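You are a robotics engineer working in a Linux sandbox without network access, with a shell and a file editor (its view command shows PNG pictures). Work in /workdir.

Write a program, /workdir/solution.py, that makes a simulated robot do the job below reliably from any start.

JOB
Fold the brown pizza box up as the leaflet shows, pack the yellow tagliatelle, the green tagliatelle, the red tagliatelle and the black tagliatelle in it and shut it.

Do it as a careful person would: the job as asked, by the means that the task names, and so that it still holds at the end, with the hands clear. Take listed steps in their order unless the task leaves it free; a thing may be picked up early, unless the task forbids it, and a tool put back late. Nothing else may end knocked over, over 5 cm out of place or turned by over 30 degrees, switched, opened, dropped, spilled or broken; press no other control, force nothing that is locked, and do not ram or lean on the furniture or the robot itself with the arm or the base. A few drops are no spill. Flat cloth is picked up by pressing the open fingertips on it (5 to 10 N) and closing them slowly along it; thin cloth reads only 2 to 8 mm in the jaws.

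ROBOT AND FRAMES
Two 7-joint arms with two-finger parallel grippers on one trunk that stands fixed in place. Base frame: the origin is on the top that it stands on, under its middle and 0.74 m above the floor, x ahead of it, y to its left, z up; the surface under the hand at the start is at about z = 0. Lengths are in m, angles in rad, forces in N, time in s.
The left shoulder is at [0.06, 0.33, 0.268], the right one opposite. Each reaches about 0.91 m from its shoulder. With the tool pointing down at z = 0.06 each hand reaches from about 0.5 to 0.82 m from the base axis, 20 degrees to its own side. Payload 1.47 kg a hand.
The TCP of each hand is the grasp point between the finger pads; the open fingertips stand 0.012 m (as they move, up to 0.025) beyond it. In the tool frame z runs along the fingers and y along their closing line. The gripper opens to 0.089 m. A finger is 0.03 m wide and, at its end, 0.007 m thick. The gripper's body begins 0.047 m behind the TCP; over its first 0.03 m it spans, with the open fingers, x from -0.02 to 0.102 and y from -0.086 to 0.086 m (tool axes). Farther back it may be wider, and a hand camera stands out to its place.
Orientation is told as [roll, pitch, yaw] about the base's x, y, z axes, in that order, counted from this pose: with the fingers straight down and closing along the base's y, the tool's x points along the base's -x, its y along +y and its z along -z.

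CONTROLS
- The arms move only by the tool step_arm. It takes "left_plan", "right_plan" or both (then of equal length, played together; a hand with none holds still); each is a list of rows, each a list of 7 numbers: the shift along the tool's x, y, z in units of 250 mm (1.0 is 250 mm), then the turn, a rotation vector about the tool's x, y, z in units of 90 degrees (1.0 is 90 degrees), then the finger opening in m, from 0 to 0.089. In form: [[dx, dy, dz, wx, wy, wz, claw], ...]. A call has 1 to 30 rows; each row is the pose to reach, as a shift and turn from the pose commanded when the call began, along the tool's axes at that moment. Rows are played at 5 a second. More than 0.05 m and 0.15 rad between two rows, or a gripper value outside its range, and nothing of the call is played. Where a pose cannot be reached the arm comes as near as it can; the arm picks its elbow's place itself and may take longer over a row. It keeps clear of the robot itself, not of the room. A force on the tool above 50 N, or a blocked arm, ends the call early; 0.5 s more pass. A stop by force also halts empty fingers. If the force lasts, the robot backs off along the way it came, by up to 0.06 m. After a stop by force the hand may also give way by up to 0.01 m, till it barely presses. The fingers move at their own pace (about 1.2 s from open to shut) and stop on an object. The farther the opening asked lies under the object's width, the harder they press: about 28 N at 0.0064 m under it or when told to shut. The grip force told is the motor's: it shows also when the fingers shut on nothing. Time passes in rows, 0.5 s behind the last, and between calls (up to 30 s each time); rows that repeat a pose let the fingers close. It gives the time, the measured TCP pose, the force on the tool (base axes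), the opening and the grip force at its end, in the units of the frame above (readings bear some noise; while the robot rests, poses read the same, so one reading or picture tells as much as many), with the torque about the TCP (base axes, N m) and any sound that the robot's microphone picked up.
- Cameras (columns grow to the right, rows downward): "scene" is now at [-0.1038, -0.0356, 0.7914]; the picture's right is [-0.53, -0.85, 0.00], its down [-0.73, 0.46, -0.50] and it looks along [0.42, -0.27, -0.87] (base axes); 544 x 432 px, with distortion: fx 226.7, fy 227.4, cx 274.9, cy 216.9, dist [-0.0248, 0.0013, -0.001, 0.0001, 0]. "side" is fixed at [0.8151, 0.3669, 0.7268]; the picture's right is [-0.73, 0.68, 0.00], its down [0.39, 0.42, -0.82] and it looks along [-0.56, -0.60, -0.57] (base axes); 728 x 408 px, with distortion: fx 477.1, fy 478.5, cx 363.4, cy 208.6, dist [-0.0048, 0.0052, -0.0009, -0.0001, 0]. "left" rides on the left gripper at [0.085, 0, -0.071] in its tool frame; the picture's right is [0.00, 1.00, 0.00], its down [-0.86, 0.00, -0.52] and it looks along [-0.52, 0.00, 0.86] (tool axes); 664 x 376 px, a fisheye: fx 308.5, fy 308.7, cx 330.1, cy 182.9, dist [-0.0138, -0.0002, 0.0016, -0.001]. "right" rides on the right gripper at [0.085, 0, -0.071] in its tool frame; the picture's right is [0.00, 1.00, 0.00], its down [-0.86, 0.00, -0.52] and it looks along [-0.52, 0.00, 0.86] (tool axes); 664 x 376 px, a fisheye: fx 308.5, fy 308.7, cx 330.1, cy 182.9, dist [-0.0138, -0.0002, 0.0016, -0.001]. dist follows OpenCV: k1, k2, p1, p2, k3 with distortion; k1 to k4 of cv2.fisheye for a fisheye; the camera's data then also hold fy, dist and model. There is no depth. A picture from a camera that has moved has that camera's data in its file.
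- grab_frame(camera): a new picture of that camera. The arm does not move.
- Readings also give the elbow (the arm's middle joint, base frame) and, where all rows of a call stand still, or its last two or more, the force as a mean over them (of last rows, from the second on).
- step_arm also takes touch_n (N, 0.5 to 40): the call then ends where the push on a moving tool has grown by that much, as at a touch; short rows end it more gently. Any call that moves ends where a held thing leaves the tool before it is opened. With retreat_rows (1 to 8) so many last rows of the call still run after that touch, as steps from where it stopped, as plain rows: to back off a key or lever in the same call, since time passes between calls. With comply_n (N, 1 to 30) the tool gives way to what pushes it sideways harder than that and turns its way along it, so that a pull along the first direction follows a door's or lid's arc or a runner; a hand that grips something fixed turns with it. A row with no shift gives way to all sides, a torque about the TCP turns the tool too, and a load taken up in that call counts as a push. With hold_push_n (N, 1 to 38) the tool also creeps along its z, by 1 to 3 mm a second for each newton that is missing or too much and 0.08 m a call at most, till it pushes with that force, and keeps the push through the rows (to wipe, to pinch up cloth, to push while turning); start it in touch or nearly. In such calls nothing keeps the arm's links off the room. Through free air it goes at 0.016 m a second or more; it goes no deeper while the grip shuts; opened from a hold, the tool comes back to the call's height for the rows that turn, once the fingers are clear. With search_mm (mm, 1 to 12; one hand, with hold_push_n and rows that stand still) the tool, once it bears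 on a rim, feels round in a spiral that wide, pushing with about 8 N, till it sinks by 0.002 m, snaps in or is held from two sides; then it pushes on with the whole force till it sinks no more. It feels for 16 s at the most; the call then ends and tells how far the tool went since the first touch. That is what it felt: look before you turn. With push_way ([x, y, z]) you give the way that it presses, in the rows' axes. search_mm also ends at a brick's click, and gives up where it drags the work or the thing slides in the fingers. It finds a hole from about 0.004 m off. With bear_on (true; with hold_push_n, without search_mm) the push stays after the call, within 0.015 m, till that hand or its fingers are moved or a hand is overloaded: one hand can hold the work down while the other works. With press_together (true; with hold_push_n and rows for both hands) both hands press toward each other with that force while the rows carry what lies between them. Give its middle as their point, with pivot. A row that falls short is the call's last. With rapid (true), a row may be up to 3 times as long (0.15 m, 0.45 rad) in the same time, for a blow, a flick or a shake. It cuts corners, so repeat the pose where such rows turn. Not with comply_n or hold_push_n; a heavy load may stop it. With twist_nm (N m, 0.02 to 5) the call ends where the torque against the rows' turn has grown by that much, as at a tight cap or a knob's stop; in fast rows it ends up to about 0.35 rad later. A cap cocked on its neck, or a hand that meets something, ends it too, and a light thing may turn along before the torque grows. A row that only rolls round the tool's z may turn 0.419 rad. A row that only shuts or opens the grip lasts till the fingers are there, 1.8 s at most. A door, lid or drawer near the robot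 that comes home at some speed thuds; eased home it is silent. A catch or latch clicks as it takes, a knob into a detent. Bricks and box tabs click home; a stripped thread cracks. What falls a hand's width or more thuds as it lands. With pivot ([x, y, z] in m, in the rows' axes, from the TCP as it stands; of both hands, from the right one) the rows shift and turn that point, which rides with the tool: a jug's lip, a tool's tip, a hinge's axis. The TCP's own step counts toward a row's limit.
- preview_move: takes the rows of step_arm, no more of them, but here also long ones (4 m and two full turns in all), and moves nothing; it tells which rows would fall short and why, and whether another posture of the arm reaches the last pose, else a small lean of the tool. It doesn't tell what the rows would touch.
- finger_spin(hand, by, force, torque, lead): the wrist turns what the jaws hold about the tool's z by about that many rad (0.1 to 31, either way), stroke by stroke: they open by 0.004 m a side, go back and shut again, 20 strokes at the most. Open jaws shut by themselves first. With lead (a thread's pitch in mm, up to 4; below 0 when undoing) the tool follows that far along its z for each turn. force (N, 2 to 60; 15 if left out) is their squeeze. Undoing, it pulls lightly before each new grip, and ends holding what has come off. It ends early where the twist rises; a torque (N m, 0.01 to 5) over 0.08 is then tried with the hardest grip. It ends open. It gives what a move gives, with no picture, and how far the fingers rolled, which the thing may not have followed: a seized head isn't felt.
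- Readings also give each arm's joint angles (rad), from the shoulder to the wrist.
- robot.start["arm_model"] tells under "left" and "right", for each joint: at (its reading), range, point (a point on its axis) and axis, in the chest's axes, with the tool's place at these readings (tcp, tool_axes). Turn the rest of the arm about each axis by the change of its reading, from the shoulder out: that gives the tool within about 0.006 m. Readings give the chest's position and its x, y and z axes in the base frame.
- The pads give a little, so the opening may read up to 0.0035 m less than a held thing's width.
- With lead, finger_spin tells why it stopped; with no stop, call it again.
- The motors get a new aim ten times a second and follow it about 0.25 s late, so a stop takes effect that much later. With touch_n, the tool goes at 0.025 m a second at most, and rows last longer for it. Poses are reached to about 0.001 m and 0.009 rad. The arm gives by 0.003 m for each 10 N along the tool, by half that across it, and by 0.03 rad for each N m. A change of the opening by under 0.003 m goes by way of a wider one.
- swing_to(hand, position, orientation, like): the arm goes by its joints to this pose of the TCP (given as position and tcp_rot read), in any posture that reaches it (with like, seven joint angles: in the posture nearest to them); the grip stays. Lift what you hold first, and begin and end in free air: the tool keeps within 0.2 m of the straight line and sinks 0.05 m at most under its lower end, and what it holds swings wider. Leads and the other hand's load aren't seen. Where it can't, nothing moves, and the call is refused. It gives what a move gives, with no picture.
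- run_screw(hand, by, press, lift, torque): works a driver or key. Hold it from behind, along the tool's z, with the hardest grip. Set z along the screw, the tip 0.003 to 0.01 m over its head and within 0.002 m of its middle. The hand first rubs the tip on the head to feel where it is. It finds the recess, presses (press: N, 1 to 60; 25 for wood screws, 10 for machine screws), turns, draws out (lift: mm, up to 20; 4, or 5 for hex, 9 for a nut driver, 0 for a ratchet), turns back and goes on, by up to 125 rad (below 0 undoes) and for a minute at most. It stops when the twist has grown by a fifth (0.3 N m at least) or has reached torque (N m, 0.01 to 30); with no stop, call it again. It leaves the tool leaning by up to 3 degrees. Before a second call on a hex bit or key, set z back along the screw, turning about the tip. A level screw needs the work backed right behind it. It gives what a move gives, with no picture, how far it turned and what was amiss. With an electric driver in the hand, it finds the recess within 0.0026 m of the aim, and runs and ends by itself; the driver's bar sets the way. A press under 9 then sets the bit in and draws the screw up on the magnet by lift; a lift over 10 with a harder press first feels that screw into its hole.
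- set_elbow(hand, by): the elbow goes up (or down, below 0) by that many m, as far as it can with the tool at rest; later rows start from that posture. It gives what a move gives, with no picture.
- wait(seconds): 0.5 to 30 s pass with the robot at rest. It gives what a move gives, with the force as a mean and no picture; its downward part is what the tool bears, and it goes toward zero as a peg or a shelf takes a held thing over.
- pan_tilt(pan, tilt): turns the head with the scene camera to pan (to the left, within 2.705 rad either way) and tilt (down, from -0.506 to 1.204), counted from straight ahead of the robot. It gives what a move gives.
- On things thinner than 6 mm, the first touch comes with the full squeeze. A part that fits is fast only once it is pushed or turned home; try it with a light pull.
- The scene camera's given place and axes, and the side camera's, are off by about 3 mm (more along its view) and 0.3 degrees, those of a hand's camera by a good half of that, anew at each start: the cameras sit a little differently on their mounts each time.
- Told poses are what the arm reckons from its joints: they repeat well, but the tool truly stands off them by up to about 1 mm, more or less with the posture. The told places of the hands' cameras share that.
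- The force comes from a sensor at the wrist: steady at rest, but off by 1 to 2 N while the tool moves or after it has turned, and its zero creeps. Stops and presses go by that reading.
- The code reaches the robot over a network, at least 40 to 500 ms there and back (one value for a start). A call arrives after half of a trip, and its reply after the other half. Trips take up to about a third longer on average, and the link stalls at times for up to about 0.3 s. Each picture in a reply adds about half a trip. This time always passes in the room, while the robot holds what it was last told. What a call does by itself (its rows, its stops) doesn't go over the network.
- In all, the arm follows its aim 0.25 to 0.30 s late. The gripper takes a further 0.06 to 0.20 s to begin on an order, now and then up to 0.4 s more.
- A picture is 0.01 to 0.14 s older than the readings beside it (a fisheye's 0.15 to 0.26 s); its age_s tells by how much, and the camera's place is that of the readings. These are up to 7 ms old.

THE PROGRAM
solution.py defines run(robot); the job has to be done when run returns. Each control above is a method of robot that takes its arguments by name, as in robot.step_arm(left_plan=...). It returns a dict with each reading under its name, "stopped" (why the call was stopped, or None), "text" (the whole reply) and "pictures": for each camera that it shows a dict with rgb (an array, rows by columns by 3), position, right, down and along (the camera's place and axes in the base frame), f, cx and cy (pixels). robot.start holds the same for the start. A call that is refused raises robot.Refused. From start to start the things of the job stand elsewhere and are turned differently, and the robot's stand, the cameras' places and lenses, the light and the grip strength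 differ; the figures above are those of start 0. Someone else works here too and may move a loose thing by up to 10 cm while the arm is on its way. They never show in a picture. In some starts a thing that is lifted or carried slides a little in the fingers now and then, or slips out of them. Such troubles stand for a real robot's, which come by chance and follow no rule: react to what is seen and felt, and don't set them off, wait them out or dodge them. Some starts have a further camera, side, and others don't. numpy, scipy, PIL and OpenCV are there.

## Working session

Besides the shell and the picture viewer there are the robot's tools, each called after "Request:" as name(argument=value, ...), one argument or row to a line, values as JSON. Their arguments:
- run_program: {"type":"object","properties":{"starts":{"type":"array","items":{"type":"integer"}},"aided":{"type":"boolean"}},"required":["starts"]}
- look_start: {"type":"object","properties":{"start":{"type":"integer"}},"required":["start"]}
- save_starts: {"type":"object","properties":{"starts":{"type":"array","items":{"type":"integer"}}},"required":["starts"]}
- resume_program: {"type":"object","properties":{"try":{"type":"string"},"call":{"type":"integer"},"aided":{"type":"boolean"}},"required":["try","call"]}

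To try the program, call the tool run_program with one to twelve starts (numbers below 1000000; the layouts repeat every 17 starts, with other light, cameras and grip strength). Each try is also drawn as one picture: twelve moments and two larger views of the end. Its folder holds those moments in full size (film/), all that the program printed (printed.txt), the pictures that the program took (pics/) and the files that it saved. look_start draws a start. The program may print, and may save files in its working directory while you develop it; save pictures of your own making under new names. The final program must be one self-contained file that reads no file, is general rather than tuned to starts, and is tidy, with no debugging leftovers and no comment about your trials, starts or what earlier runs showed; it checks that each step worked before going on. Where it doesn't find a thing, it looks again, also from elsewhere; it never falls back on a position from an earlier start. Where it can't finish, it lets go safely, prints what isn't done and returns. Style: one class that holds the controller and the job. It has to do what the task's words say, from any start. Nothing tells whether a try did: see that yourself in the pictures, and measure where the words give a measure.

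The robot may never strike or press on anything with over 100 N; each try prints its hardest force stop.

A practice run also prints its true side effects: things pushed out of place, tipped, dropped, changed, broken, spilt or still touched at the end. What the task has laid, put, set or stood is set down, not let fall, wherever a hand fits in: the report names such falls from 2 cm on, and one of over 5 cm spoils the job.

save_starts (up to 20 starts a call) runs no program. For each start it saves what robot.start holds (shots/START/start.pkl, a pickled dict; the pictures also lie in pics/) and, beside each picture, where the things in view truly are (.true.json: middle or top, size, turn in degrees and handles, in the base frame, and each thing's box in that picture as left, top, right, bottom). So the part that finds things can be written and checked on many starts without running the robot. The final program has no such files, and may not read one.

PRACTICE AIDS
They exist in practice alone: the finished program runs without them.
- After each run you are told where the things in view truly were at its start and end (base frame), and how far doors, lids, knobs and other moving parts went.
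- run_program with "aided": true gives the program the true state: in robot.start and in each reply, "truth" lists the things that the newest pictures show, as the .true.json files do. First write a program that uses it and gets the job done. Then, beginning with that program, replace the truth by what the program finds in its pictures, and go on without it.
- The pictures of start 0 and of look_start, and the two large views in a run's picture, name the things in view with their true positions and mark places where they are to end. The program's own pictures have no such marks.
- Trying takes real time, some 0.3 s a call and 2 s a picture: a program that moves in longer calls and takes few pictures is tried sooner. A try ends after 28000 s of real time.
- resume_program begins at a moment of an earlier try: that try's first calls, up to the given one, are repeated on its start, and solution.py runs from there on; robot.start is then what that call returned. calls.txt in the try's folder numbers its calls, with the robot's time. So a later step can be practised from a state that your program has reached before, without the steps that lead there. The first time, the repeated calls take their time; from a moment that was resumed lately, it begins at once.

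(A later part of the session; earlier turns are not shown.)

```bash
cd /workdir; cat src/c_core.py
```

```text
class PizzaBoxJob:
    """Drives both arms: looks, plans their postures, folds the box, packs it and shuts it."""

    def __init__(self, robot):
        self.robot = robot
        self.now = robot.start
        self.arms = {hand: read_arm(robot.start, hand) for hand in HANDS}
        self.aim = {hand: self.pose(hand) for hand in HANDS}
        self.vias, self.trail = {}, []
        self.shunned = [np.full(7, np.inf)]
        self.heard = ""
        self.place, self.leaflet, self.clutter, self.odds, self.room = HOME, None, None, None, None
        self.table = np.array([0, 0, 0, 1, self.arms["left"]["point"][0, 1] + 0.12])
        self.folds = dict.fromkeys(PANELS, 0.0)
        self.nests = {}
        self.tints = {}
        self.mounts, self.mount_doubt = np.zeros_like(MOUNT_DOUBT), np.diag(MOUNT_DOUBT ** 2)
        self.bent, self.touched = set(), set()
        self.done, self.tries = [], Counter()

    # ---- readings and plain moves ----

    def pose(self, hand):
        rot = Rotation.from_euler("xyz", self.now[hand + "_tcp_rot"]).as_matrix() @ TOOL_DOWN
        return np.array(self.now[hand + "_position"]), rot, float(np.clip(self.now[hand + "_opening"], 0, WIDE))

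    def tip(self, hand):
        p, rot, gap = self.pose(hand)
        return p + rot[:, 2] * fingertip(gap)

    def joints(self, hand):
        return np.array(self.now[hand + "_joint angles"])

    def force(self, hand):
        return np.array(self.now[hand + "_contact_force"])

    def try_move(self, hand, poses, step=0.04, turn_step=0.14, **options):
        """Plays a path of poses with one hand; tells whether it ran to its end."""
        path = between([self.aim[hand], *poses], step, turn_step)
        while path:
            p0, r0, _ = self.aim[hand]
            part = path[:30]
            rows = [[*(r0.T @ (p - p0) / 0.25).tolist(),
                     *(Rotation.from_matrix(r0.T @ rot).as_rotvec() / (np.pi / 2)).tolist(), float(gap)]
                    for p, rot, gap in part]
            self.now = self.robot.step_arm(**{hand + "_plan": rows}, **options)
            self.heard += self.now["text"]
            stopped = self.now["stopped"] or ""
            if not stopped and "out of reach" not in self.now["text"]:
                self.aim[hand] = part[-1]
                path = path[30:]
                continue
            self.log("STOP", hand, stopped[:11] + stopped[28:90], [line[-40:] for line in self.now["text"].split("\n") if "reach" in line], "F", self.force(hand).round(), "at", self.tip(hand), "from", (1000 * (self.pose(hand)[0] - p0)).round(), "to", (1000 * (part[-1][0] - p0)).round(), stopped[8:22], when="as was asked" not in stopped)
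            row = re.search(r"row (\d+)", stopped)
            row = min(int(row[1]), len(part)) if row else len(part)
            self.aim[hand] = (*self.pose(hand)[:2], part[row - 1][2])
            if "measured one" in stopped:
                self.aim[OTHER[hand]] = (*self.pose(OTHER[hand])[:2], self.aim[OTHER[hand]][2])
            if "left the tool" not in stopped:
                return False
            path = between([self.aim[hand], *path[row - 1:]], step * 1.01, turn_step * 1.01)
        return True

    def move(self, hand, poses, **options):
        if not self.try_move(hand, poses, **options):
            raise Hitch(f"the {hand} arm was stopped")

    def shift(self, hand, by, **options):
        self.move(hand, [(self.aim[hand][0] + by, *self.aim[hand][1:])], **options)

    def grip(self, hand, gap):
        self.try_move(hand, [(*self.aim[hand][:2], gap)])

    def wait(self, seconds):
        self.now = self.robot.wait(seconds=seconds)

    def swing(self, hand, q, halvings=2):
        """Takes an arm to a posture by its joints; where the robot refuses that, in shorter stretches or by rows."""
        p, rot = forward(self.arms[hand], q)[:2]
        angles = Rotation.from_matrix(rot @ TOOL_DOWN).as_euler("xyz")
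        try:
            self.now = self.robot.swing_to(hand=hand, position=p.tolist(), orientation=angles.tolist(), like=q.tolist())
        except self.robot.Refused as refusal:
            self.trace("REFUSED", hand, halvings, self.joints(hand), q, self.joints(OTHER[hand]), refusal)
            if halvings:
                return all(self.swing(hand, via, halvings - 1) for via in ((self.joints(hand) + q) / 2, q))
            self.log("BY ROWS", hand)
            poses = zip(*forward(self.arms[hand], np.linspace(self.joints(hand), q, 5)[1:])[:2])
            return (self.try_move(hand, [(*pose, self.aim[hand][2]) for pose in poses], step=0.025)
                    and np.abs(self.joints(hand) - q).max() < 0.4)
        self.aim[hand] = (*(self.pose(hand)[:2] if self.now["stopped"] else (p, rot)), self.aim[hand][2])
        self.log("SWING", hand, self.now["stopped"], self.joints(hand) - q, self.force(hand), when=self.now["stopped"] or np.abs(self.joints(hand) - q).max() > 0.15)
        return not self.now["stopped"] and np.abs(self.joints(hand) - q).max() < 0.4

    def retreat(self):
        """Sets down or lets go of what the hands hold, and takes them up out of the box."""
        for hand in HANDS:
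            if self.holds_nest(hand):
                fall = self.tip(hand)[2]
                self.try_move(hand, [raised(self.aim[hand], -fall)], step=0.01, touch_n=4)
            if self.now[hand + "_grasp_force"] > 2 and self.now[hand + "_opening"] > 0.002:
                self.grip(hand, min(self.now[hand + "_opening"] + 0.015, WIDE))
            rise = 0.11 - self.tip(hand)[2]
            if rise > 0.01:
                self.try_move(hand, [raised(self.aim[hand], 0.01), raised(self.aim[hand], rise)], step=0.02)
        self.back_out()

    # ---- keeping clear ----

    def fixed_parts(self):
        """The camera mast and the arms' columns, as capsules."""
        return TRUNK + [(arm["point"][0] * [1, 1, 0], arm["point"][0], 0.07) for arm in self.arms.values()]

    def fixed_distance(self, points):
        return np.min([capsule_distance(points, a, b) - radius for a, b, radius in self.fixed_parts()], 0)

    def wall_distance(self, points):
        """The distance to the wall at the table's left end."""
        return self.table[4] + 0.02 - seen_from(self.table, points)[..., 1]

    def table_margin(self, points):
        """How far inside the table's edges some points lie."""
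        return (self.table[3:] - np.abs(seen_from(self.table, points)[..., :2])).min(-1)

    def map_room(self):
        """Charts the distance to what the arms must not touch; till the leaflet is found, that is all that is low."""
        points = MAP[::2, ::2, None] + np.arange(42)[:, None] * 2 * CELL * Z
        things = points[..., 2] - HEADROOM if self.leaflet is None else leaflet_distance(self.leaflet, points)
        self.room, self.vias = np.min([self.fixed_distance(points), self.wall_distance(points), things], 0), {}

    def room_gap(self, points, radii):
        """The gap from each set of balls to the leaflet, the wall, the camera mast and the arms' columns."""
        return (sample(self.room, points, 2 * CELL) - radii).min(-1)

    def balls(self, hand, q, gap):
        p, rot, links, _ = forward(self.arms[hand], q)
        return np.concatenate([links, hand_balls(p, rot, gap)], -2)

    def arm_gap(self, hand, balls):
        """The gap from an arm to the room and to its own upper parts."""
        radii = self.arms[hand]["radius"]
        gap = self.room_gap(balls[..., 4:, :], radii[4:])
        gap = np.minimum(gap, (self.wall_distance(balls[..., 2:4, :]) - radii[2:4]).min(-1))
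        inner = np.linalg.norm(balls[..., :5, None, :] - balls[..., None, 13:, :], axis=-1)
        return np.minimum(gap, (inner - radii[:5, None] - radii[13:]).min((-1, -2)) - 0.012)

    def joint_room(self, hand, q):
        low, high = self.arms[hand]["range"].T
        shunned = np.abs(q[..., None, :] - self.shunned).max(-1).min(-1) < 0.25
        return np.minimum(q - low, high - q).min(-1) * ~shunned

    def postures(self, hand, strokes, keep=40, handicap=0.0):
        """The best ways for an arm to play any one of several paths, each with the balls that it sweeps."""
        arm = self.arms[hand]
        keys = np.unique(np.linspace(0, len(strokes[0]) - 1, 8).round().astype(int))
        p, rot, gap = (np.array([[stroke[k][i] for k in keys] for stroke in strokes]) for i in range(3))
        handicap = np.broadcast_to(handicap, len(strokes))
        able = np.flatnonzero(self.room_gap(hand_balls(p, rot, gap), HAND_RADII).min(1) > 0)
        q = backward(arm, p[able, 0, None], rot[able, 0, None], np.linspace(-2.85, 2.85, 20))
        which = np.broadcast_to(able[:, None], q.shape[:-1]).ravel()
        q = q.reshape(-1, 7)
        good = (self.joint_room(hand, q) > 0.1) & (np.abs(q[:, 1]) < 1.25) & (np.abs(q[:, 2]) < 1.9)
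        which, q = which[good], q[good]
        if not len(which):
            return []
        oddness = (0.15 * np.abs(q - self.joints(hand)).max(1) + 1.2 * (np.cos(q[:, 4]) < 0) + 0.15 * q[:, 2] ** 2
                   + handicap[which])
        order = fairly_ranked(oddness + 0.3 * np.abs(np.sin(q[:, 4])), which)[:max(500, 4 * keep)]
        which, oddness, path = which[order], oddness[order], [q[order]]
        for k in range(1, len(keys)):
            path.append(follow(arm, path[-1], p[which, k], rot[which, k]))
        path = np.stack(path, 1)
        tcp, axes, links, _ = forward(arm, path)
        balls = np.concatenate([links, hand_balls(tcp, axes, gap[which])], -2)
        clear, room = self.arm_gap(hand, balls).min(1), self.joint_room(hand, path).min(1)
        good = (clear > 0) & (room > 0.08) & (np.linalg.norm(tcp - p[which], axis=-1).max(1) < 0.002)
        straight_wrist = np.maximum(0, 0.3 - np.abs(path[:, :, 5]).min(1)) + 0.3 * (np.ptp(np.sign(path[:, :, 5]), axis=1) > 0)
        cost = (oddness + crowding(clear) + 4 * np.maximum(0, 0.25 - room) + 2.5 * straight_wrist
                + 0.15 * np.abs(np.diff(path, axis=1)).max(2).sum(1) + 0.3 * np.abs(np.sin(path[:, :, 4])).mean(1))
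        order = np.flatnonzero(good)[fairly_ranked(cost[good], which[good])][:keep]
        return [Way(cost[k], which[k], path[k, 0], balls[k].reshape(-1, 3)) for k in order]

    def pair_gaps(self, hand, balls, other_balls):
        """The gaps between each set of balls that one arm sweeps and each that the other one sweeps."""
        a, b = np.array(balls), np.array(other_balls)
        return gaps_between(a, np.resize(self.arms[hand]["berth"], a.shape[1]),
                            b, np.resize(self.arms[OTHER[hand]]["berth"], b.shape[1]))

    def posture_gap(self, hand, q, other):
        """The gap from an arm in each posture q to everything, while the other arm stands at other."""
        balls, radii = self.balls(hand, q, self.aim[hand][2]), self.arms[hand]["radius"]
        apart = self.pair_gaps(hand, balls.reshape(-1, len(radii), 3), [self.balls(OTHER[hand], other, self.aim[OTHER[hand]][2])])
        gap = np.minimum(self.arm_gap(hand, balls), box_gap(self.place, self.folds, balls, radii, 0.03) - 0.005)
        return np.minimum(gap, apart.reshape(gap.shape))

    def can_swing(self, hand, start, end, other, margin=0.015):
        """Tells for pairs of postures whether the joints may go straight from one to the other."""
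        start, end = np.broadcast_arrays(np.atleast_2d(start), np.atleast_2d(end))
        share = np.linspace(0, 1, 16)
        q = start[:, None] + (end - start)[:, None] * share[:, None]
        gap, tcp = self.posture_gap(hand, q, other), forward(self.arms[hand], q)[0]
        allowed = np.minimum(gap[:, :1] + 0.1 * share, gap[:, -1:] + 0.1 * (1 - share)) - 0.002
        stray = np.linalg.norm(tcp - tcp[:, :1] - (tcp[:, -1:] - tcp[:, :1]) * share[:, None], axis=-1).max(1)
        sink = np.minimum(tcp[:, 0, 2], tcp[:, -1, 2]) - tcp[..., 2].min(1)
        return (stray < 0.18) & (sink < 0.04) & (gap >= np.minimum(allowed, margin)).all(1)

    def via_postures(self, hand):
        """Postures in free air that a swing may pass through, the most natural ones first."""
        if hand not in self.vias:
            shoulder, rng = self.arms[hand]["point"][0], np.random.default_rng(1)
            inward, strokes = -np.sign(shoulder[1]), []
            for _ in range(110):
                reach, bearing = rng.uniform(0.22, 0.45), inward * rng.uniform(-0.7, 1.3)
                point = shoulder * [1, 1, 0] + [reach * np.cos(bearing), reach * np.sin(bearing), rng.uniform(0.14, 0.38)]
                strokes.append([(point, turn(Z, rng.uniform(-np.pi, np.pi)) @ TOOL_DOWN, WIDE)])
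            q = np.array([way.posture for way in self.postures(hand, strokes, keep=10000)])
            q = q[self.arm_gap(hand, self.balls(hand, q, WIDE)) > 0.025]
            oddness = np.abs(q[:, 2]) + np.abs(q[:, 4])
            chosen, apart = [], np.full(len(q), 10.0)
            for _ in range(120):
                chosen.append(np.argmax(apart / (1 + oddness)))
                apart = np.minimum(apart, np.linalg.norm(q - q[chosen[-1]], axis=1))
            self.vias[hand] = q[chosen]
        return self.vias[hand]

    def escapes(self, hand, q):
        """Postures into which an arm comes from q by taking its tool up and away from its own column."""
        arm = self.arms[hand]
        p, rot = forward(arm, q)[:2]
        radial = (p - arm["point"][0]) * [1, 1, 0]
        up, out, swivel = np.array(list(itertools.product((0.08, 0.2), (0, 0.12), (-0.9, -0.4, 0, 0.4, 0.9)))).T
        q = np.tile(q, (len(up), 1))
        for share in (0.5, 1):
            spin = turn(Z, share * swivel)
            q = follow(arm, q, p - radial + apply(spin, radial + share * out[:, None] * unit(radial)) + share * up[:, None] * Z,
                       spin @ rot)
        return q

    def route(self, hand, start, end, other, rounds):
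        """The postures to swing through from start to end, or None: grows a tree from either end."""
        if np.abs(end - start).max() < 0.01:
            return []
        if self.posture_gap(hand, end, other) < -0.001:
            return None
        if self.can_swing(hand, start, end, other)[0]:
            return [end]
        rng, trees, tried = np.random.default_rng(2), [[[start]], [[end]]], set()
        for attempt in range(rounds + 1):
            for tree in trees:
                tips = np.array([branch[-1] for branch in tree])
                if attempt == 0:
                    q = self.escapes(hand, tips[0])
                else:
                    roots = rng.integers(len(tips), size=80 * (attempt > 1))
                    q = np.vstack([self.via_postures(hand)[attempt % 2::2], tips[roots] + rng.normal(0, 0.35, (len(roots), 7))])
                q = q[(self.joint_room(hand, q) > 0.1) & (self.posture_gap(hand, q, other) > 0.015)]
                apart = np.abs(q[:, None] - tips).max(2)
                q, apart = q[apart.min(1) > 0], apart[apart.min(1) > 0]
                if len(q):
                    good = self.can_swing(hand, tips[apart.argmin(1)], q, other)
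                    tree += [tree[k] + [node] for k, node in zip(apart.argmin(1)[good], q[good])]
            tips = [np.array([branch[-1] for branch in tree]) for tree in trees]
            effort = [np.array([swing_time(branch) for branch in tree]) for tree in trees]
            apart = np.abs(tips[0][:, None] - tips[1]).max(2)
            total = effort[0][:, None] + effort[1] + 2 * apart + (apart > 0)
            pairs = [pair for pair in zip(*np.unravel_index(np.argsort(total, None), total.shape)) if pair not in tried][:100]
            tried.update(pairs)
            if pairs:
                a, b = np.transpose(pairs)
                for k in np.flatnonzero(self.can_swing(hand, tips[0][a], tips[1][b], other))[:1]:
                    return self.shortened(hand, trees[0][a[k]] + trees[1][b[k]][::-1], other)
        return None

    def shortened(self, hand, path, other):
        out, at = [], 0
        while at < len(path) - 1:
            good = self.can_swing(hand, path[at], path[at + 1:], other)
            good[0] = True
            at += 1 + np.flatnonzero(good)[-1]
            out.append(path[at])
        return out

    def waiting_postures(self, hand, swept):
        """Postures, handiest first, in which an arm is clear of the balls that the other one sweeps."""
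        q = np.vstack([self.joints(hand), self.via_postures(hand)])
        balls, radii = self.balls(hand, q, self.aim[hand][2]), self.arms[hand]["radius"]
        gap = self.pair_gaps(hand, balls, [swept])[:, 0]
        gap[1:] = np.minimum(gap[1:], box_gap(self.place, self.folds, balls[1:], radii))
        cost = np.abs(q - q[0]).max(1) - 12 * np.minimum(gap, 0.15)
        cost[1:] += 2 + np.abs(q[1:, 2]) + np.abs(q[1:, 4])
        return q[gap > 0.02][np.argsort(cost[gap > 0.02])]

    def schedule(self, goals):
        """An order of swings that takes the arms to their goal postures, or None."""
        start = {hand: self.joints(hand) for hand in HANDS}
        direct = [[(hand, goals[hand]), (OTHER[hand], goals[OTHER[hand]])] for hand in HANDS]
        aside = {}
        for hand in HANDS:
            sweep = np.linspace(start[OTHER[hand]], goals[OTHER[hand]], 6)
            aside[hand] = self.waiting_postures(hand, self.balls(OTHER[hand], sweep, WIDE).reshape(-1, 3))[:3]
        one_aside = [[(hand, aside[hand][k]), *order] for k in range(3) for hand, order in zip(HANDS[::-1], direct)
                     if k < len(aside[hand])]
        both_aside = [[first[0], second[0], *order] for first, second in itertools.permutations(one_aside[:2])
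                      for order in direct]
        for orders, rounds in ((direct, 1), (one_aside[:2], 1), (one_aside[2:], 1), (direct, 4), (one_aside[:2], 4),
                               (both_aside, 4)):
            found = [swings for swings in (self.swings_for(order, start, rounds) for order in orders) if swings is not None]
            if found:
                return min(found, key=lambda swings: sum(
                    swing_time([start[hand]] + [q for h, q in swings if h == hand]) for hand in HANDS))
        return None

    def swings_for(self, order, start, rounds):
        at, swings = dict(start), []
        for hand, q in order:
            route = self.route(hand, at[hand], q, at[OTHER[hand]], rounds)
            if route is None:
                return None
            swings += [(hand, via) for via in route]
            at[hand] = q
        return swings

    def arrange(self, goals, gaps, swings=None):
        """Swings the arms to their goal postures and sets their openings; tells whether that worked."""
        for hand, gap in gaps.items():
            if gap < self.aim[hand][2] - 0.003:
                self.grip(hand, gap)
        swings = self.schedule(goals) if swings is None else swings
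        self.log("NO ROUTE", when=swings is None)
        if swings is None:
            return False
        self.trail = []
        for hand, q in swings:
            self.trail.append((hand, self.joints(hand)))
            if not self.swing(hand, q):
                self.shunned += [q, goals[hand]]
                return False
        self.trail += goals.items()
        for hand, gap in gaps.items():
            if gap > self.aim[hand][2] + 0.003:
                self.grip(hand, gap)
        return True

    def back_out(self):
        """If the arms stand close together, takes them back through the postures by which they came."""
        while self.trail and self.pair_gaps("left", *([self.balls(hand, self.joints(hand), WIDE)] for hand in HANDS)) < 0.04:
            hand, q = self.trail.pop()
            if not (self.can_swing(hand, self.joints(hand), q, self.joints(OTHER[hand]), 0.0)[0] and self.swing(hand, q)):
                return

    def solo_plans(self, strokes, hands=HANDS, handicap=0.0):
        """Plans, best first, to play one of the strokes with one hand while the other one keeps out of the way."""
        plans = []
        for hand in hands:
            for way in self.postures(hand, strokes, 6, handicap):
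                for rest in self.waiting_postures(OTHER[hand], way.balls)[:1]:
                    shift = np.abs(rest - self.joints(OTHER[hand])).max()
                    plans.append(Plan(way.cost + 0.15 * shift + 0.2 * (shift > 0), hand, way.stroke,
                                      {hand: way.posture, OTHER[hand]: rest}))
        return self.varied(plans)

    def task_plans(self, place, task):
        """Plans, best first, to do a task on the box at a place."""
        def there(paths):
            return [[placed(place, pose) for pose in path] for path in paths]

        strokes, holds, plans = there(task.strokes), there(task.holds), []
        if not holds:
            return self.solo_plans(strokes, task.hands, task.handicap[:, 0])
        sweep = self.sweep_cost(place, task)
        overhang = 50.0 * (self.table_margin(np.array([hold[1][0] + 0.024 * hold[1][1][:, 2] for hold in holds])) < 0.015)
        for hand in task.hands if sweep < np.inf else ():
            ways = self.postures(hand, strokes, 24, task.handicap.min(1))
            props = self.postures(OTHER[hand], holds, 240 // len(holds[0]), overhang) if ways else []
            if not props:
                continue
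            gaps = self.pair_gaps(hand, [way.balls for way in ways], [way.balls for way in props])
            cost = (task.handicap - task.handicap.min(1, keepdims=True))[np.ix_([w.stroke for w in ways], [w.stroke for w in props])]
            cost += np.add.outer([way.cost for way in ways], [way.cost for way in props]) + sweep
            cost = np.where((gaps > 0) & (cost < 50), cost + crowding(gaps), np.inf)
            pairs = {*enumerate(cost.argmin(1)), *zip(cost.argmin(0), itertools.count())}
            plans += [Plan(cost[i, j], hand, ways[i].stroke, {hand: ways[i].posture, OTHER[hand]: props[j].posture},
                           props[j].stroke) for i, j in pairs if cost[i, j] < np.inf]
        return self.varied(plans)

    def varied(self, plans, count=5):
        """The best few plans that differ in the arms' postures."""
        chosen = []
        for plan in sorted(plans, key=lambda plan: plan.cost):
            if len(chosen) < count and all(max(np.abs(plan.goals[hand] - other.goals[hand]).max() for hand in HANDS) > 0.7
                                           for other in chosen):
                chosen.append(plan)
        return chosen

    def routable(self, plans, limit=np.inf):
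        """The plans from the first one on that costs less than the limit and whose postures the arms can get to."""
        for k, plan in enumerate(plans[:3]):
            if plan.cost < limit and self.schedule(plan.goals) is not None:
                return plans[k:]
        return []
```

```bash
cd /workdir; cat src/d_place.py; diff dev/src_v8/e_act.py src/e_act.py; cat dev/x10.py dev/x11.py; cat dev/res.py
```

```text
    # ---- finding room for the box ----

    def sweep_cost(self, places, task):
        """The cost of the card's passing near the room, and of the fingers' passing near loose things."""
        places = np.asarray(places)
        rot, shift = inverse(turn(Z, places[..., 2])), places[..., None, :] * [1, 1, 0]
        gap = self.room_gap(task.sweep @ rot + shift, 0.0)
        tips = np.array([stroke[1][0] for stroke in task.strokes[::3]])
        loose = sample(self.clutter, tips @ rot + shift).min(-1) - 0.015
        return np.where(gap > 0.002, 0.4 * crowding(gap) + 0.5 * crowding(np.maximum(loose, -0.01)), np.inf)

    def rough_costs(self, places, task):
        """A quick estimate of what a task costs at each of many places."""
        def reach(paths):
            spine = np.array([[[p + rot[:, 2] * depth for depth in (0.01, -0.08, -0.27)]
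                               for p, rot, _ in (path[k] for k in np.linspace(1, len(path) - 1, 4).astype(int))]
                              for path in paths])
            spine = spine[np.unique((spine[:, :, 2] / 0.05).round().reshape(len(spine), -1), axis=0, return_index=True)[1]]
            spine = spine[::len(spine) // 16 + 1]
            points = (spine.reshape(-1, 3) @ inverse(turn(Z, places[:, 2])) + places[:, None] * [1, 1, 0]).reshape(-1, *spine.shape)
            gap = self.room_gap(points, np.array([0.02, 0.055, 0.06])).min(2)
            costs = {}
            for hand, arm in self.arms.items():
                way = points[..., 2, :2] - arm["point"][0, :2]
                stretch = np.interp(np.linalg.norm(way, axis=-1), [0.13, 0.19, 0.27, 0.34, 0.6, 0.66, 0.72],
                                    [6, 1.4, 0.9, 0.2, 0.3, 1, 6])
                cost = stretch.max(2) + crowding(gap) + 3 * (gap < 0)
                costs[hand] = cost.min(1), points[np.arange(len(places)), cost.argmin(1), :, 2, 1].mean(1)
            return costs

        work = reach(task.strokes)
        if not task.holds:
            return np.min([work[hand][0] + crowding(self.shoulder_gap(OTHER[hand], places)) for hand in task.hands], 0)
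        hold, totals = reach(task.holds), []
        for hand, leftward in zip(HANDS, (1, -1)):
            crossing = np.maximum(0, 0.08 - leftward * (work[hand][1] - hold[OTHER[hand]][1]))
            totals.append(work[hand][0] + hold[OTHER[hand]][0] + 6 * crossing)
        return np.minimum(*totals) + self.sweep_cost(places, task)

    def shoulder_gap(self, hand, places):
        """The room that one arm's shoulder leaves the other hand over the box."""
        return np.linalg.norm(places[:, :2] - self.arms[hand]["point"][0, :2], axis=1) - 0.22

    def chart(self, turns, squeeze):
        """A grid of places for the box (yaw, x, y), and for each how much the card there is in something's way.

        The card may brush what is in its way by as much as the squeeze.
        """
        loose = np.min([self.clutter, leaflet_distance(self.leaflet, MAP), self.wall_distance(MAP)], 0) + squeeze
        inside, fixed = self.table_margin(MAP), self.fixed_distance(MAP + 0.02 * Z) + squeeze
        ears = [name for name in PANELS if "ear" in name and self.folds[name] < 0]
        states = [{**self.folds, **dict.fromkeys(ears, splay)} for splay in EAR_SPLAY]
        nuisance = (loose < 0.002) + 0.015 * (fixed < 0) + 0.003 * (inside < 0)
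        offset = ((self.place[:2] - MAP[0, 0, :2]) / CELL).round().astype(int) % 2
        cells = np.s_[offset[0]::2, offset[1]::2]
        places, hits, gaps = [], [], []
        for yaw in self.place[2] + 2 * np.pi * np.arange(turns) / turns:
            whole, standing = np.zeros((2, 81, 81), np.uint8)
            for outline in (outline for folds in states for outline in outlines((0, 0, yaw), folds).values()):
                for shape in (whole, standing)[:1 + (outline[:, 2].max() > 0.015)]:
                    cv2.fillPoly(shape, [(16 * (outline[:, 1::-1] / CELL + 40)).round().astype(np.int32)], 1, shift=4)
            gap = cv2.erode(loose.astype("f4"), whole - cv2.erode(whole, None))
            gaps.append(np.minimum(gap, cv2.erode(fixed.astype("f4"), standing) - 0.006 if standing.any() else 1)[cells])
            hits.append((cv2.filter2D(nuisance, -1, whole.astype(float)) + 5 * (inside < 0.07))[cells])
            places.append(MAP[cells] + yaw * Z)
        gaps, start = np.array(gaps), np.linalg.norm(places[0][..., :2] - self.place[:2], axis=-1).argmin()
        blocked = gaps < min(0.001, gaps.flat[start] - 0.001)
        return np.array(places), np.maximum(hits, 0) + 1.5 * np.clip(1 - gaps / 0.02, 0, 2) ** 2 + 200 * blocked

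    def slide_paths(self, places, hits):
        """The effort of sliding the box to each charted place, and a function that gives the path to one."""
        node = np.arange(hits.size).reshape(hits.shape)
        start = np.linalg.norm(places[0, ..., :2] - self.place[:2], axis=-1).argmin()
        toll = np.maximum(hits - hits.flat[start], 0)
        pairs = [(node[:, :-1], node[:, 1:], 0.02), (node[:, :, :-1], node[:, :, 1:], 0.02), (node, np.roll(node, 1, 0), 0.035)]
        a, b, length = (np.concatenate([np.broadcast_to(pair[k], pair[0].shape).ravel() for pair in pairs]) for k in range(3))
        graph = sparse.csr_matrix((length * (1 + 3 * (toll.flat[a] + toll.flat[b])), (a, b)), (hits.size,) * 2)
        effort, before = sparse.csgraph.dijkstra(graph, False, start, True)

        def straightened(cells):
            line = np.linspace(cells[0], cells[-1], len(cells))
            tolls = [ndimage.map_coordinates(toll, path.T, order=1, mode="grid-wrap").sum() for path in (line, cells)]
            if len(cells) < 3 or tolls[0] < 1.2 * tolls[1] + 0.5:
                return [cells[-1]]
            return straightened(cells[:len(cells) // 2 + 1]) + straightened(cells[len(cells) // 2:])

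        def path_to(goal):
            nodes = [goal]
            while nodes[-1] != start:
                nodes.append(before[nodes[-1]])
            cells = np.array(np.unravel_index(nodes[::-1], hits.shape), float).T
            cells[:, 0] = np.unwrap(cells[:, 0], period=len(hits))
            corners = np.array(straightened(cells))
            steps = [2 * CELL, 2 * CELL, 2 * np.pi / len(hits)]
            return np.vstack([self.place, places[0, 0, 0] + corners[:, [1, 2, 0]] * steps])

        return effort, path_to

    def better_path(self, tasks, later, cost_here, turning, squeeze):
        """A path to a place where one of the tasks is easier than here, or None. Later tasks count a little."""
        places, hits = self.chart(36 if turning else 1, squeeze)
        effort, path_to = self.slide_paths(places, hits)
        places, extra = places.reshape(-1, 3), (1.2 if turning else 4) * effort + 0.5 * hits.ravel()
        near = np.flatnonzero(extra < extra.min() + 3)
        near = np.r_[effort.argmin(), np.random.default_rng(len(self.heard)).permutation(near)[:4000]]
        rough = np.array([self.rough_costs(places[near], task) for task in tasks])
        rest = np.minimum(rough, 4)
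        extra = extra[near] + 0.5 * (rest.sum(0) - rest.min(0)) / max(len(tasks) - 1, 1) ** 0.5
        extra += sum(0.3 * np.minimum(self.rough_costs(places[near], task), 4) / len(later) ** 0.5 for task in later)
        score, found = rough.min(0) + extra, []
        for attempt in range(30):
            k = score.argmin()
            if score[k] == np.inf or attempt >= 8 and len(found) >= 4:
                break
            task = tasks[rough[:, k].argmin()]
            plans = self.task_plans(places[near[k]], task) if k else []
            self.trace("candidate", places[near[k]] * [1, 1, 57.3], rough[:, k], extra[k], plans[0].cost if plans else None)
            if plans:
                found.append((plans[0].cost + extra[k], near[k], plans))
            apart = places[near] - places[near[k]]
            apart = np.hypot(np.linalg.norm(apart[:, :2], axis=1), 0.2 * wrap(apart[:, 2]))
            score += 0.6 * np.exp(-(apart / 0.06) ** 2)
            score[k] = np.inf
        here, goal = self.place, None
        for cost, node, plans in sorted(found, key=lambda entry: entry[0])[:4]:
            self.place = places[node]
            if cost < cost_here + extra[0] - 0.7 and self.routable(plans, plans[0].cost + 0.5):
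                goal = node
                break
        self.place = here
        return None if goal is None else path_to(goal)

    def make_room(self, names, later):
        """Moves the box till one of the named steps can be done well; gives that step, its task and its plans."""
        for attempt in range(8):
            tasks = [self.task(name, self.folds) for name in names]
            cost, choice = np.inf, None
            for k in np.argsort([self.rough_costs(self.place[None], task)[0] for task in tasks])[:2]:
                plans = self.routable(self.task_plans(self.place, tasks[k]), cost)
                if plans:
                    cost, choice = plans[0].cost, (names[k], tasks[k], plans)
            self.trace("here", choice and choice[0], round(cost, 2))
            if cost < EASY + 0.4 * attempt + 0.8 * (not self.walls() or "lid" in names):
                break
            folds = {**self.folds, **{key: angle for name in names for key, angle in RESTS.get(name, {}).items()}}
            if not self.move_box(tasks, [self.task(name, folds) for name in later], cost):
                break
            self.look("moved")
            choice = None
        if choice is None:
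            raise Hitch("there is no room to work on the box")
        return choice

    def move_box(self, tasks, later, cost_here):
        """Slides or drags the box toward a better place; the worse it stands, the more ways are tried."""
        ways = list(itertools.product(SQUEEZES, (True, False) if self.walls() else (False,)))
        ways = [way for way in ways if way[1] or not self.packed()]
        for squeeze, turning in ways if cost_here > HARD else ways[:1]:
            path = self.better_path(tasks, later, cost_here, turning, squeeze)
            if path is not None and (self.slide if turning else self.drag)(path):
                return True
        return False

    def walls(self):
        """Where the box can be taken hold of: points on its standing walls, each with the way outward."""
        grips = []
        for name, offsets in (("right side", (-0.05, 0, 0.05)), ("left side", (-0.05, 0, 0.05)), ("front wall", (0,)),
                              ("right lid wing", (0,)), ("left lid wing", (0,))):
            if self.folds[name] > 70 and ("lid" not in name or self.folds["back wall"] < 5):
                _, crease, out, _ = PANELS[name]
                point = crease - 0.0033 * out * (name == "front wall")
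                grips += [(point * [1, 1, 0] + offset * np.cross(Z, out), out) for offset in offsets]
        return grips

    def slide(self, path):
        """Takes the box by one of its standing walls and slides it as far along a path as one grip allows."""
        along = np.r_[0, np.cumsum(np.linalg.norm(np.diff(path, axis=0) * [1, 1, 0.2], axis=1))]
        depth, gap = (0.036, 0.03) if self.folds["back wall"] > 5 else (0.02, 0.044)
        grips = [(tip_pose(point + (depth + 0.015 * abs(np.sin(tilt))) * Z, upright(sign * out) @ turn(Y, tilt), 0.0), tilt)
                 for (point, out), sign, tilt in itertools.product(self.walls(), (1, -1), (0, -0.35, 0.35))]
        for share, limit in ((1, 2.2), (0.65, 2.5), (0.4, 3), (1, 5), (0.2, np.inf)):
            marks = np.linspace(0, share * along[-1], int(share * along[-1] / 0.015) + 2)
            places = np.transpose([np.interp(marks, along, column) for column in path.T])
            keys = places[np.linspace(0, len(places) - 1, 6).round().astype(int)]
            strokes = [[raised(placed(keys[0], (*shut[:2], gap)), 0.075), *(placed(key, shut) for key in keys),
                        raised(placed(keys[-1], (*shut[:2], gap)), 0.075)] for shut, _ in grips]
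            room = np.array([box_gap(HOME, self.folds, hand_balls(*shut[:2], gap)[4:], HAND_RADII[4:]) for shut, _ in grips])
            handicap = np.abs([tilt for _, tilt in grips]) - 100 * np.minimum(room + 0.005, 0)
            for plan in self.solo_plans(strokes, HANDS, handicap)[:3]:
                if plan.cost < limit and self.arrange(plan.goals, {plan.hand: gap}):
                    self.trace("slide", round(plan.cost, 2), plan.hand, share, places[-1] * [1, 1, 57.3], len(path) - 1)
                    if self.stayed("slide"):
                        self.pull(plan.hand, grips[plan.stroke][0], gap, places)
                    return True
        return False

    def pull(self, hand, shut, gap, places):
        self.move(hand, [placed(self.place, (*shut[:2], gap))], step=0.025)
        self.grip(hand, 0.0)
        if self.now[hand + "_opening"] < 0.0008:
            raise Hitch("the fingers missed the wall")
        error, fading = self.place - places[0], np.linspace(1, 0, len(places))[:, None]
        self.move(hand, [placed(place, shut) for place in (places + error * fading)[1:]], step=0.02, turn_step=0.1)
        for colour in self.packed():
            self.nests[colour] = standing(seen_from(self.place, self.nests[colour]), places[-1])
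        self.place = places[-1].copy()
        self.grip(hand, gap)
        self.shift(hand, 0.075 * Z)

    def drag(self, path):
        """Presses the fingertips on the box's base and draws it along the first leg of a path."""
        way = (next((place for place in path if np.linalg.norm(place - path[0]) > 0.025), path[-1]) - path[0]) * [1, 1, 0]
        way *= min(1, 0.13 / np.linalg.norm(way))
        stride = way * DRAG_SLIP + 0.008 * unit(way)
        points = [(0, 0), (0, 0.06), (0, 0.12), (0, 0.2)] if self.folds["back wall"] < 5 else [(0, 0)]
        holds = self.hold_strokes(points, -Y, self.folds, leans=(0,), sides=(-0.3, 0, 0.3))
        strokes = [[placed(self.place + share * stride, pose) for share, pose in ((0, over), (0, touch), (1, touch), (1, over))]
                   for over, touch in holds]
        for plan in self.solo_plans(strokes, HANDS, [3 * abs(touch[0][1] - 0.06) for _, touch in holds])[:4]:
            if self.arrange(plan.goals, {plan.hand: 0.0}):
                self.trace("drag", round(plan.cost, 2), plan.hand, (self.place + way) * [1, 1, 57.3])
                if self.stayed("drag"):
                    self.press(plan.hand, holds[plan.stroke], -9 * Z)
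                    self.shift(plan.hand, stride, step=0.006)
                    self.place = self.place + way
                    self.shift(plan.hand, 0.012 * Z, step=0.006)
                    self.shift(plan.hand, 0.085 * Z)
                return True
        return False

    def stayed(self, tag):
        """Looks once more from where the hands hover; tells whether the box is still where it was planned for."""
        before = self.place.copy()
        self.look("before " + tag)
        return np.linalg.norm((self.place - before) * [1, 1, 0.3]) < 0.015
241,244c241,244
<         curl = [(122, 25, 0, 0), (118, 4, 0, 0), (106, 16, 0, 0), (98, 42, 0, 0), (80, 63, 0, 0), (54, 79, 0, 0),
<                 (26, 83, 0, 0), (4, 78, 0, 0), (-12, 70, 0, 0)]
<         catch = [(-13, 70, 0, 22), (-14, 70, 0, 44), *[(-15, 69, 2, 64)] * 4, (-16, 68, 12, 64), (-19, 66, 26, 64),
<                  self.straddle(80, 13, 82, 44)]
---
>         curl = [(122, 25, 0, 0), (118, 4, 0, 0), (108, 14, 0, 0), (98, 38, 0, 0), (80, 57, 0, 0), (56, 71, 0, 0),
>                 (30, 77, 0, 0), (10, 74, 0, 0), (-3.5, 67, 0, 0)]
>         catch = [(-4, 67, 0, 22), (-5, 66.5, 0, 44), *[(-6, 66, 2, 64)] * 4, (-7, 65, 12, 64), (-9, 63, 26, 64),
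>                  self.straddle(70, 13, 88, 46), self.straddle(80, 13, 82, 44)]
254c254
<         strokes = []
---
>         strokes, hover = [], 0.14 if self.tries[name] else 0.09
257c257
<             start = self.edge_stroke(FRONT_EDGE, -Y, ("pad", -sign, 0), [(FRONT_FLAP + 0.008, z) for z in (0.09, 0)])
---
>             start = self.edge_stroke(FRONT_EDGE, -Y, ("pad", -sign, 0), [(FRONT_FLAP + 0.008, z) for z in (hover, 0)])
272c272
<             self.play(hand, self.roll_stroke(sign, tilt, [(122, 110, 0, 0)]))
---
>             self.play(hand, self.roll_stroke(sign, tilt, [(122, 125, 0, 0)]))
311c311
<         """A hand pinches a wing and turns the back wall up by it, while the lid lags behind."""
---
>         """A hand pinches a wing and turns the back wall up by it while the lid lags behind, then straightens the lid."""
313c313
<         states = zip(np.linspace(folds["back wall"], 88, 11), np.linspace(folds["lid"], LID_LAG, 11))
---
>         states = [*np.linspace((folds["back wall"], folds["lid"]), (88, LID_LAG), 11), (70, -20), (52, -1), (36, 16)]
337c337
<         self.play(hand, stroke[3:-1], step=0.025)
---
>         self.play(hand, stroke[3:-4], step=0.025)
339a340,341
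>         self.play(hand, stroke[-4:-1], step=0.015)
>         self.peek("straight", "scene")
def here_step(j,name,hand,stroke):
    task=j.task(name,j.folds); o=OTHER[hand]; p,R,_=j.pose(o)
    k=min(range(len(task.holds)),key=lambda k:np.linalg.norm(placed(j.place,task.holds[k][0])[0]-p)+np.abs(placed(j.place,task.holds[k][0])[1]-R).sum())
    j.press(o,task.holds[k],task.push); j.touched=set(RESTS[name]); j.bent|=j.touched; j.tries[name]+=1
    return Plan(0,hand,stroke,None,k),task
def stepwise(j,hand,pts,poses,**o):
    for pt,pose in zip(pts,poses):
        j.play(hand,[pose],**o); j.snap((hand,)); f=turn(Z,-j.place[2])@j.force(hand)
        print(np.round(pt),'FW %.0f WT %.0f IW %.0f'%tuple(j.tfolds[k] for k in RESTS['inner wall']),'F',f.round(1))
def run(robot):
    j=resumed(robot,False); hand='right'; name='inner wall'; plan,task=here_step(j,name,hand,1); sign,tilt=ROLL_GRIPS[1]
    option=(FRONT_EDGE,-Y,("pad",-sign,0)); j.pry(name,hand,option,FRONT_FLAP)
    around = [(FRONT_FLAP + 0.008) * np.array([np.cos(t), np.sin(t)]) for t in np.radians([55, 40])]
    j.play(hand, j.edge_stroke(*option, around + [(FRONT_FLAP + 0.02, 0.04)]))
    j.play(hand, j.roll_stroke(sign, tilt, [(70, 65, 0, 89), (100, 65, 0, 0), (122, 65, 0, 0)]))
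    curl = [(122, 25, 0, 0), (118, 4, 0, 0), (106, 16, 0, 0), (98, 42, 0, 0), (80, 63, 0, 0), (54, 79, 0, 0),
                (26, 83, 0, 0), (4, 78, 0, 0), (-4,74,0,0),(-12, 70, 0, 0),(-14, 70, 0, 44),(-15, 69, 2, 64), (-16, 68, 12, 64), (-19, 66, 26, 64),j.straddle(80, 13, 82, 44)]
    stepwise(j,hand,curl,j.roll_stroke(sign,tilt,curl),step=0.015,turn_step=0.1)
def here_step(j,name,hand,stroke):
    task=j.task(name,j.folds); o=OTHER[hand]; p,R,_=j.pose(o)
    k=min(range(len(task.holds)),key=lambda k:np.linalg.norm(placed(j.place,task.holds[k][0])[0]-p)+np.abs(placed(j.place,task.holds[k][0])[1]-R).sum())
    j.press(o,task.holds[k],task.push); j.touched=set(RESTS[name]); j.bent|=j.touched; j.tries[name]+=1
    return Plan(0,hand,stroke,None,k),task
def stepwise(j,hand,pts,poses,**o):
    for pt,pose in zip(pts,poses):
        j.play(hand,[pose],**o); j.snap((hand,)); f=turn(Z,-j.place[2])@j.force(hand)
        print(np.round(pt),'FW %.0f WT %.0f IW %.0f'%tuple(j.tfolds[k] for k in RESTS['inner wall']),'F',f.round(1))
def run(robot):
    j=resumed(robot,False); name='inner wall'; plan,task=here_step(j,name,'right',1)
    j.peek=lambda tag,cam:(j.snap((cam,)),print(tag,j.changes(),j.force(cam).round()))
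    play=j.play
    def slow(hand,poses,**o):
        if o.get('turn_step')==0.1 and o['step']==0.015:
            for a,b in ((0,4),(4,7),(7,8),(8,9),(9,10)):
                if poses[a:b]: play(hand,poses[a:b],**o); j.peek(str(b),hand)
        else: play(hand,poses,**o)
    j.play=slow; j.roll_front(name,plan,task)
"""python dev/res.py run look xfile: builds solution.py that resumes with the belief after that look."""
import sys,pickle,base64,zlib,subprocess,glob
d=pickle.load(open('/workdir/runs/%s/look%03d.pkl'%(sys.argv[1],int(sys.argv[2])),'rb'))
b=base64.b64encode(zlib.compress(pickle.dumps({k:d[k] for k in('after','tplace','tfolds','known')}))).decode()
open('/tmp/xr.py','w').write('''
import base64,zlib
BELIEF=pickle.loads(zlib.decompress(base64.b64decode(%r)))
def resumed(robot,loud=True):
    j=Seeing(robot); j.loud=loud; j.aided=True
    for k,v in BELIEF['after'].items(): setattr(j,k,v)
    j.tplace=BELIEF['tplace']; j.tfolds=BELIEF['tfolds']; j.known=BELIEF['known']; j.last=dict(j.tfolds); j.map_room(); j.shots=100
    return j
'''%b+open(sys.argv[3]).read())
subprocess.run(['/workdir/dev/mk.sh','/tmp/xr.py'])
print(d['tag'],d['now']['clock'],d['after']['place'],d['tplace'])
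```

```bash
cd /workdir; cat dev/aid.py; grep -h "pinch" runs/061_*/*.txt runs/063*/*.txt | cut -c1-100 | head -30; ls runs/061_start96 | head -20
```

```text
import time,pickle,json
np.set_printoptions(linewidth=200,suppress=True,precision=3)
def short(n): return ''.join(w[0] for w in n.split()).upper()
class Dev(PizzaBoxJob):
    """Logging and the truth beside the job."""
    verbose=False; record=True; loud=False
    def __init__(s,robot):
        if 'arm_model' not in robot.start: robot.start['arm_model']=ARM_MODEL
        super().__init__(robot)
        s.known={}; s.tfolds=dict(s.folds); s.tplace=None; s.t0=time.time(); s.shots=0; s.fake=type(robot).__name__=='Fake'; s.last={}
        s.digest(robot.start.get('truth',[]))
    def log(s,*a,when=True):
        if not when: return
        if s.fake or s.loud: print('%.0f'%s.now['clock'],*a)
        else: open('trace.txt','a').write(' '.join(map(str,('%.0f !'%s.now['clock'],)+a))+'\n')
    def trace(s,*a):
        if s.verbose: s.log('  ',*a)
        elif not s.fake: open('trace.txt','a').write(' '.join(map(str,('%.0f'%s.now['clock'],)+a))+'\n')
    def digest(s,truth):
        d={t['name']:t for t in truth}; s.known.update(d)
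        for k,t in d.items():
            if 'now' in t: s.tfolds[k[16:]]=t['now']
        if 'brown pizza box' in d:
            b=d['brown pizza box']; o=np.array(b['centre'][:2]); yaw=np.radians(b['yaw']); num=den=0
            fr=panel_frames((0,0,0),s.tfolds)
            for k,t in d.items():
                n=k[16:]
                if 'pivot' in t and n in('lid flap','lid','wall top','back wall','front wall'):
                    R,sh=fr[n]; m=(R@PANELS[n][1]+sh)[:2]; v=np.array(t['pivot'][:2])-o; w=m@m
                    if w>0.005: num+=w*np.clip(wrap(np.arctan2(v[1],v[0])-np.arctan2(m[1],m[0])-yaw),-0.012,0.012); den+=w
            yaw+=num/(den+0.005)
            if s.tplace is not None: yaw=s.tplace[2]+wrap(yaw-s.tplace[2])
            s.tplace=np.array([*o,yaw])
        return d
    def snap(s,cams):
        pics={}; truth=[]
        for c in cams:
            r=s.robot.grab_frame(camera=c); truth+=r.get('truth',[]); pics.update(r.get('pictures',{}))
        s.digest(truth); return pics,truth
    def changes(s):
        out=' '.join('%s=%.0f'%(short(k),v) for k,v in s.tfolds.items() if abs(v-s.last.get(k,0))>1.6)
        s.last.update({k:v for k,v in s.tfolds.items() if abs(v-s.last.get(k,0))>1.6}); return out
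    def peek(s,tag,cam):
        if s.fake or 'truth' not in s.robot.start: return
        s.snap((cam,)); s.trace(' ',tag,s.changes(),'F',s.force(cam).round() if cam in HANDS else '')
    def state(s):
        return dict(q={h:s.joints(h).tolist() for h in HANDS},gap={h:s.aim[h][2] for h in HANDS},place=np.array(s.place).tolist(),folds=dict(s.folds),leaflet=np.array(s.leaflet).tolist(),table=np.array(s.table).tolist(),
                    nests={k:list(v) for k,v in s.nests.items()},tplace=np.array(s.tplace).tolist(),tfolds=dict(s.tfolds),clock=s.now['clock'],known=s.known)
class Seeing(Dev):
    """The real thing; the truth, if there is any, is only logged."""
    def __init__(s,robot):
        super().__init__(robot); s.aided='truth' in robot.start; s.recent=[]; s.errs=[]
    def shot(s,camera,picture=None):
        if picture is None:
            r=s.robot.grab_frame(camera=camera); s.digest(r.get('truth',[])); picture=r['pictures'][camera]
        out=super().shot(camera,picture); s.recent.append((camera,{**picture,'rgb':cv2.imencode('.png',picture['rgb'])[1]},np.packbits(out[2])))
        return out
    def belief(s):
        return pickle.loads(pickle.dumps({k:getattr(s,k) for k in KEEP}))
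    def fit_box(s,views):
        before=s.belief(); sd=super().fit_box(views); s.sd=sd*[1000,1000,57.3]; s.before=before; return sd
    def dump(s,tag,n):
        if s.record: pickle.dump(dict(tag=tag,shots=s.recent[-n:],before=s.before,after=s.belief(),now={k:v for k,v in s.now.items() if k not in('pictures','truth')},tplace=s.tplace,tfolds=dict(s.tfolds),known=s.known),open('look%03d.pkl'%s.shots,'wb'))
        s.recent=s.recent[-3:]; s.shots+=1
        d=(s.place-s.before['place'])*[1000,1000,57.3]; moved='moved %s'%d.round(1) if np.abs(d*[1,1,4]).max()>(6 if tag.startswith('before') else 14) and tag!='survey' else ''
        if s.aided:
            e=np.r_[seen_from(s.tplace,s.place*[1,1,0])[:2]*1000,np.degrees(wrap(s.place[2]-s.tplace[2]))]; s.errs.append(e)
            bad=' '.join('%s %.0f/%.0f'%(short(k),v,s.tfolds[k]) for k,v in s.folds.items() if abs(v-s.tfolds[k])>(20 if 'ear' in k else 8))
            err='ERR %s'%e.round(1) if np.abs(e*[1,1,4]).max()>3.5 else ''; ch=s.changes()
        else:
            bad=err=''; s.tfolds=dict(s.folds); ch=s.changes() if not tag.startswith('before') else ''
        (s.log if bad or err or moved or tag=='inspect' else s.trace)(' look',s.shots-1,tag,ch,moved,err,bad and 'BAD '+bad)
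    def survey(s):
        super().survey(); s.dump('survey',len(s.recent))
    def look(s,tag,views=()):
        out=super().look(tag,views); s.dump(tag,len(out)+(tag=='inspect')); return out
    def find_nest(s,colour,views):
        ok=super().find_nest(colour,views); t=s.known.get(colour+' tagliatelle')
        if ok and t:
            e=1000*(s.nests[colour]-[*t['centre'][:2],t['foot_top_z'][0]]); (s.log if np.abs(e).max()>5 else s.trace)('nest error',colour,e.round())
        s.log('NEST NOT FOUND',colour,when=not ok)
        if s.record and len(views)==1: pickle.dump(dict(colour=colour,shots=s.recent[-1:],before=s.belief(),known=s.known),open('nest%03d_%d.pkl'%(s.shots,s.now['clock']),'wb'))
        return ok
KEEP=('place','folds','leaflet','table','clutter','odds','nests','tints','mounts','mount_doubt','bent','touched','done','tries')
class Aided(Dev):
    """For dry runs: no pictures."""
    def survey(s):
        k=s.known; y=k['leaflet']['yaw']
        s.table=np.array([0.168,-0.037,np.radians(45.6),0.345,0.6] if y>-60 else [0.29,0.17 if k['leaflet']['centre'][1]>0.1 else -0.13,0,0.35,0.6])
        s.leaflet=np.array([*k['leaflet']['centre'][:2],np.radians(y)]); s.map_room(); s.place=s.tplace.copy(); s.odds=np.zeros((0,3))
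        s.nests={c:np.array([*k[c+' tagliatelle']['centre'][:2],k[c+' tagliatelle']['foot_top_z'][0]]) for c in NEST_SPOTS}
        d=np.full(MAP.shape[:2],1.0)
        for n,t in k.items():
            if n in('pasta board','crumb tray') or 'tagliatelle' in n:
                l=np.abs(seen_from([*t['centre'][:2],np.radians(t['yaw'])],MAP)[...,:2])-np.array(t['size'][:2])/2
                d=np.minimum(d,np.linalg.norm(np.maximum(l,0),axis=-1)+np.minimum(l.max(-1),0))
        s.clutter=d
    def look(s,tag,views=()): return []
    def views(s,*c): return []
    def find_nest(s,c,views): return True
    def put(s,c,hand,tilt):
        super().put(c,hand,tilt); s.nests[c]=standing(np.array([*NEST_SPOTS[c],CARD]),s.place)
304 pinch 0.0096 [-0.5 -0.8  0.2]
417 pinch 0.0157 [ 1.2 -3.4  1.4]
434 pinch 0.0101 [ 4.3 -3.1 -0.7]
407 pinch 0.01 [ 2.6 -1.7  1.5]
318 pinch 0.0101 [3.  0.8 3. ]
570 pinch 0.0171 [ 0.7 -2.7  1. ]
594 pinch 0.0099 [ 0.8 -1.7 -0.2]
324 pinch 0.01 [ 1.2 -0.4  0.2]
465 pinch 0.0096 [2.3 0.5 0.5]
440 pinch 0.0104 [ 1.1 -2.3 -0.8]
323 pinch 0.0112 [ 2.1 -0.6  2.6]
548 pinch 0.0096 [-0.4  0.1 -0.4]
318 pinch 0.0067 [ 1.7 -0.1  1.8]
333 pinch 0.0076 [0.8 2.  2.8]
354 pinch 0.0076 [0.8 2.4 3.2]
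calls.txt
film
film.png
look000.pkl
look001.pkl
look002.pkl
look003.pkl
look004.pkl
look005.pkl
look006.pkl
look007.pkl
look008.pkl
look009.pkl
look010.pkl
look011.pkl
look012.pkl
look013.pkl
look014.pkl
look015.pkl
look016.pkl
```

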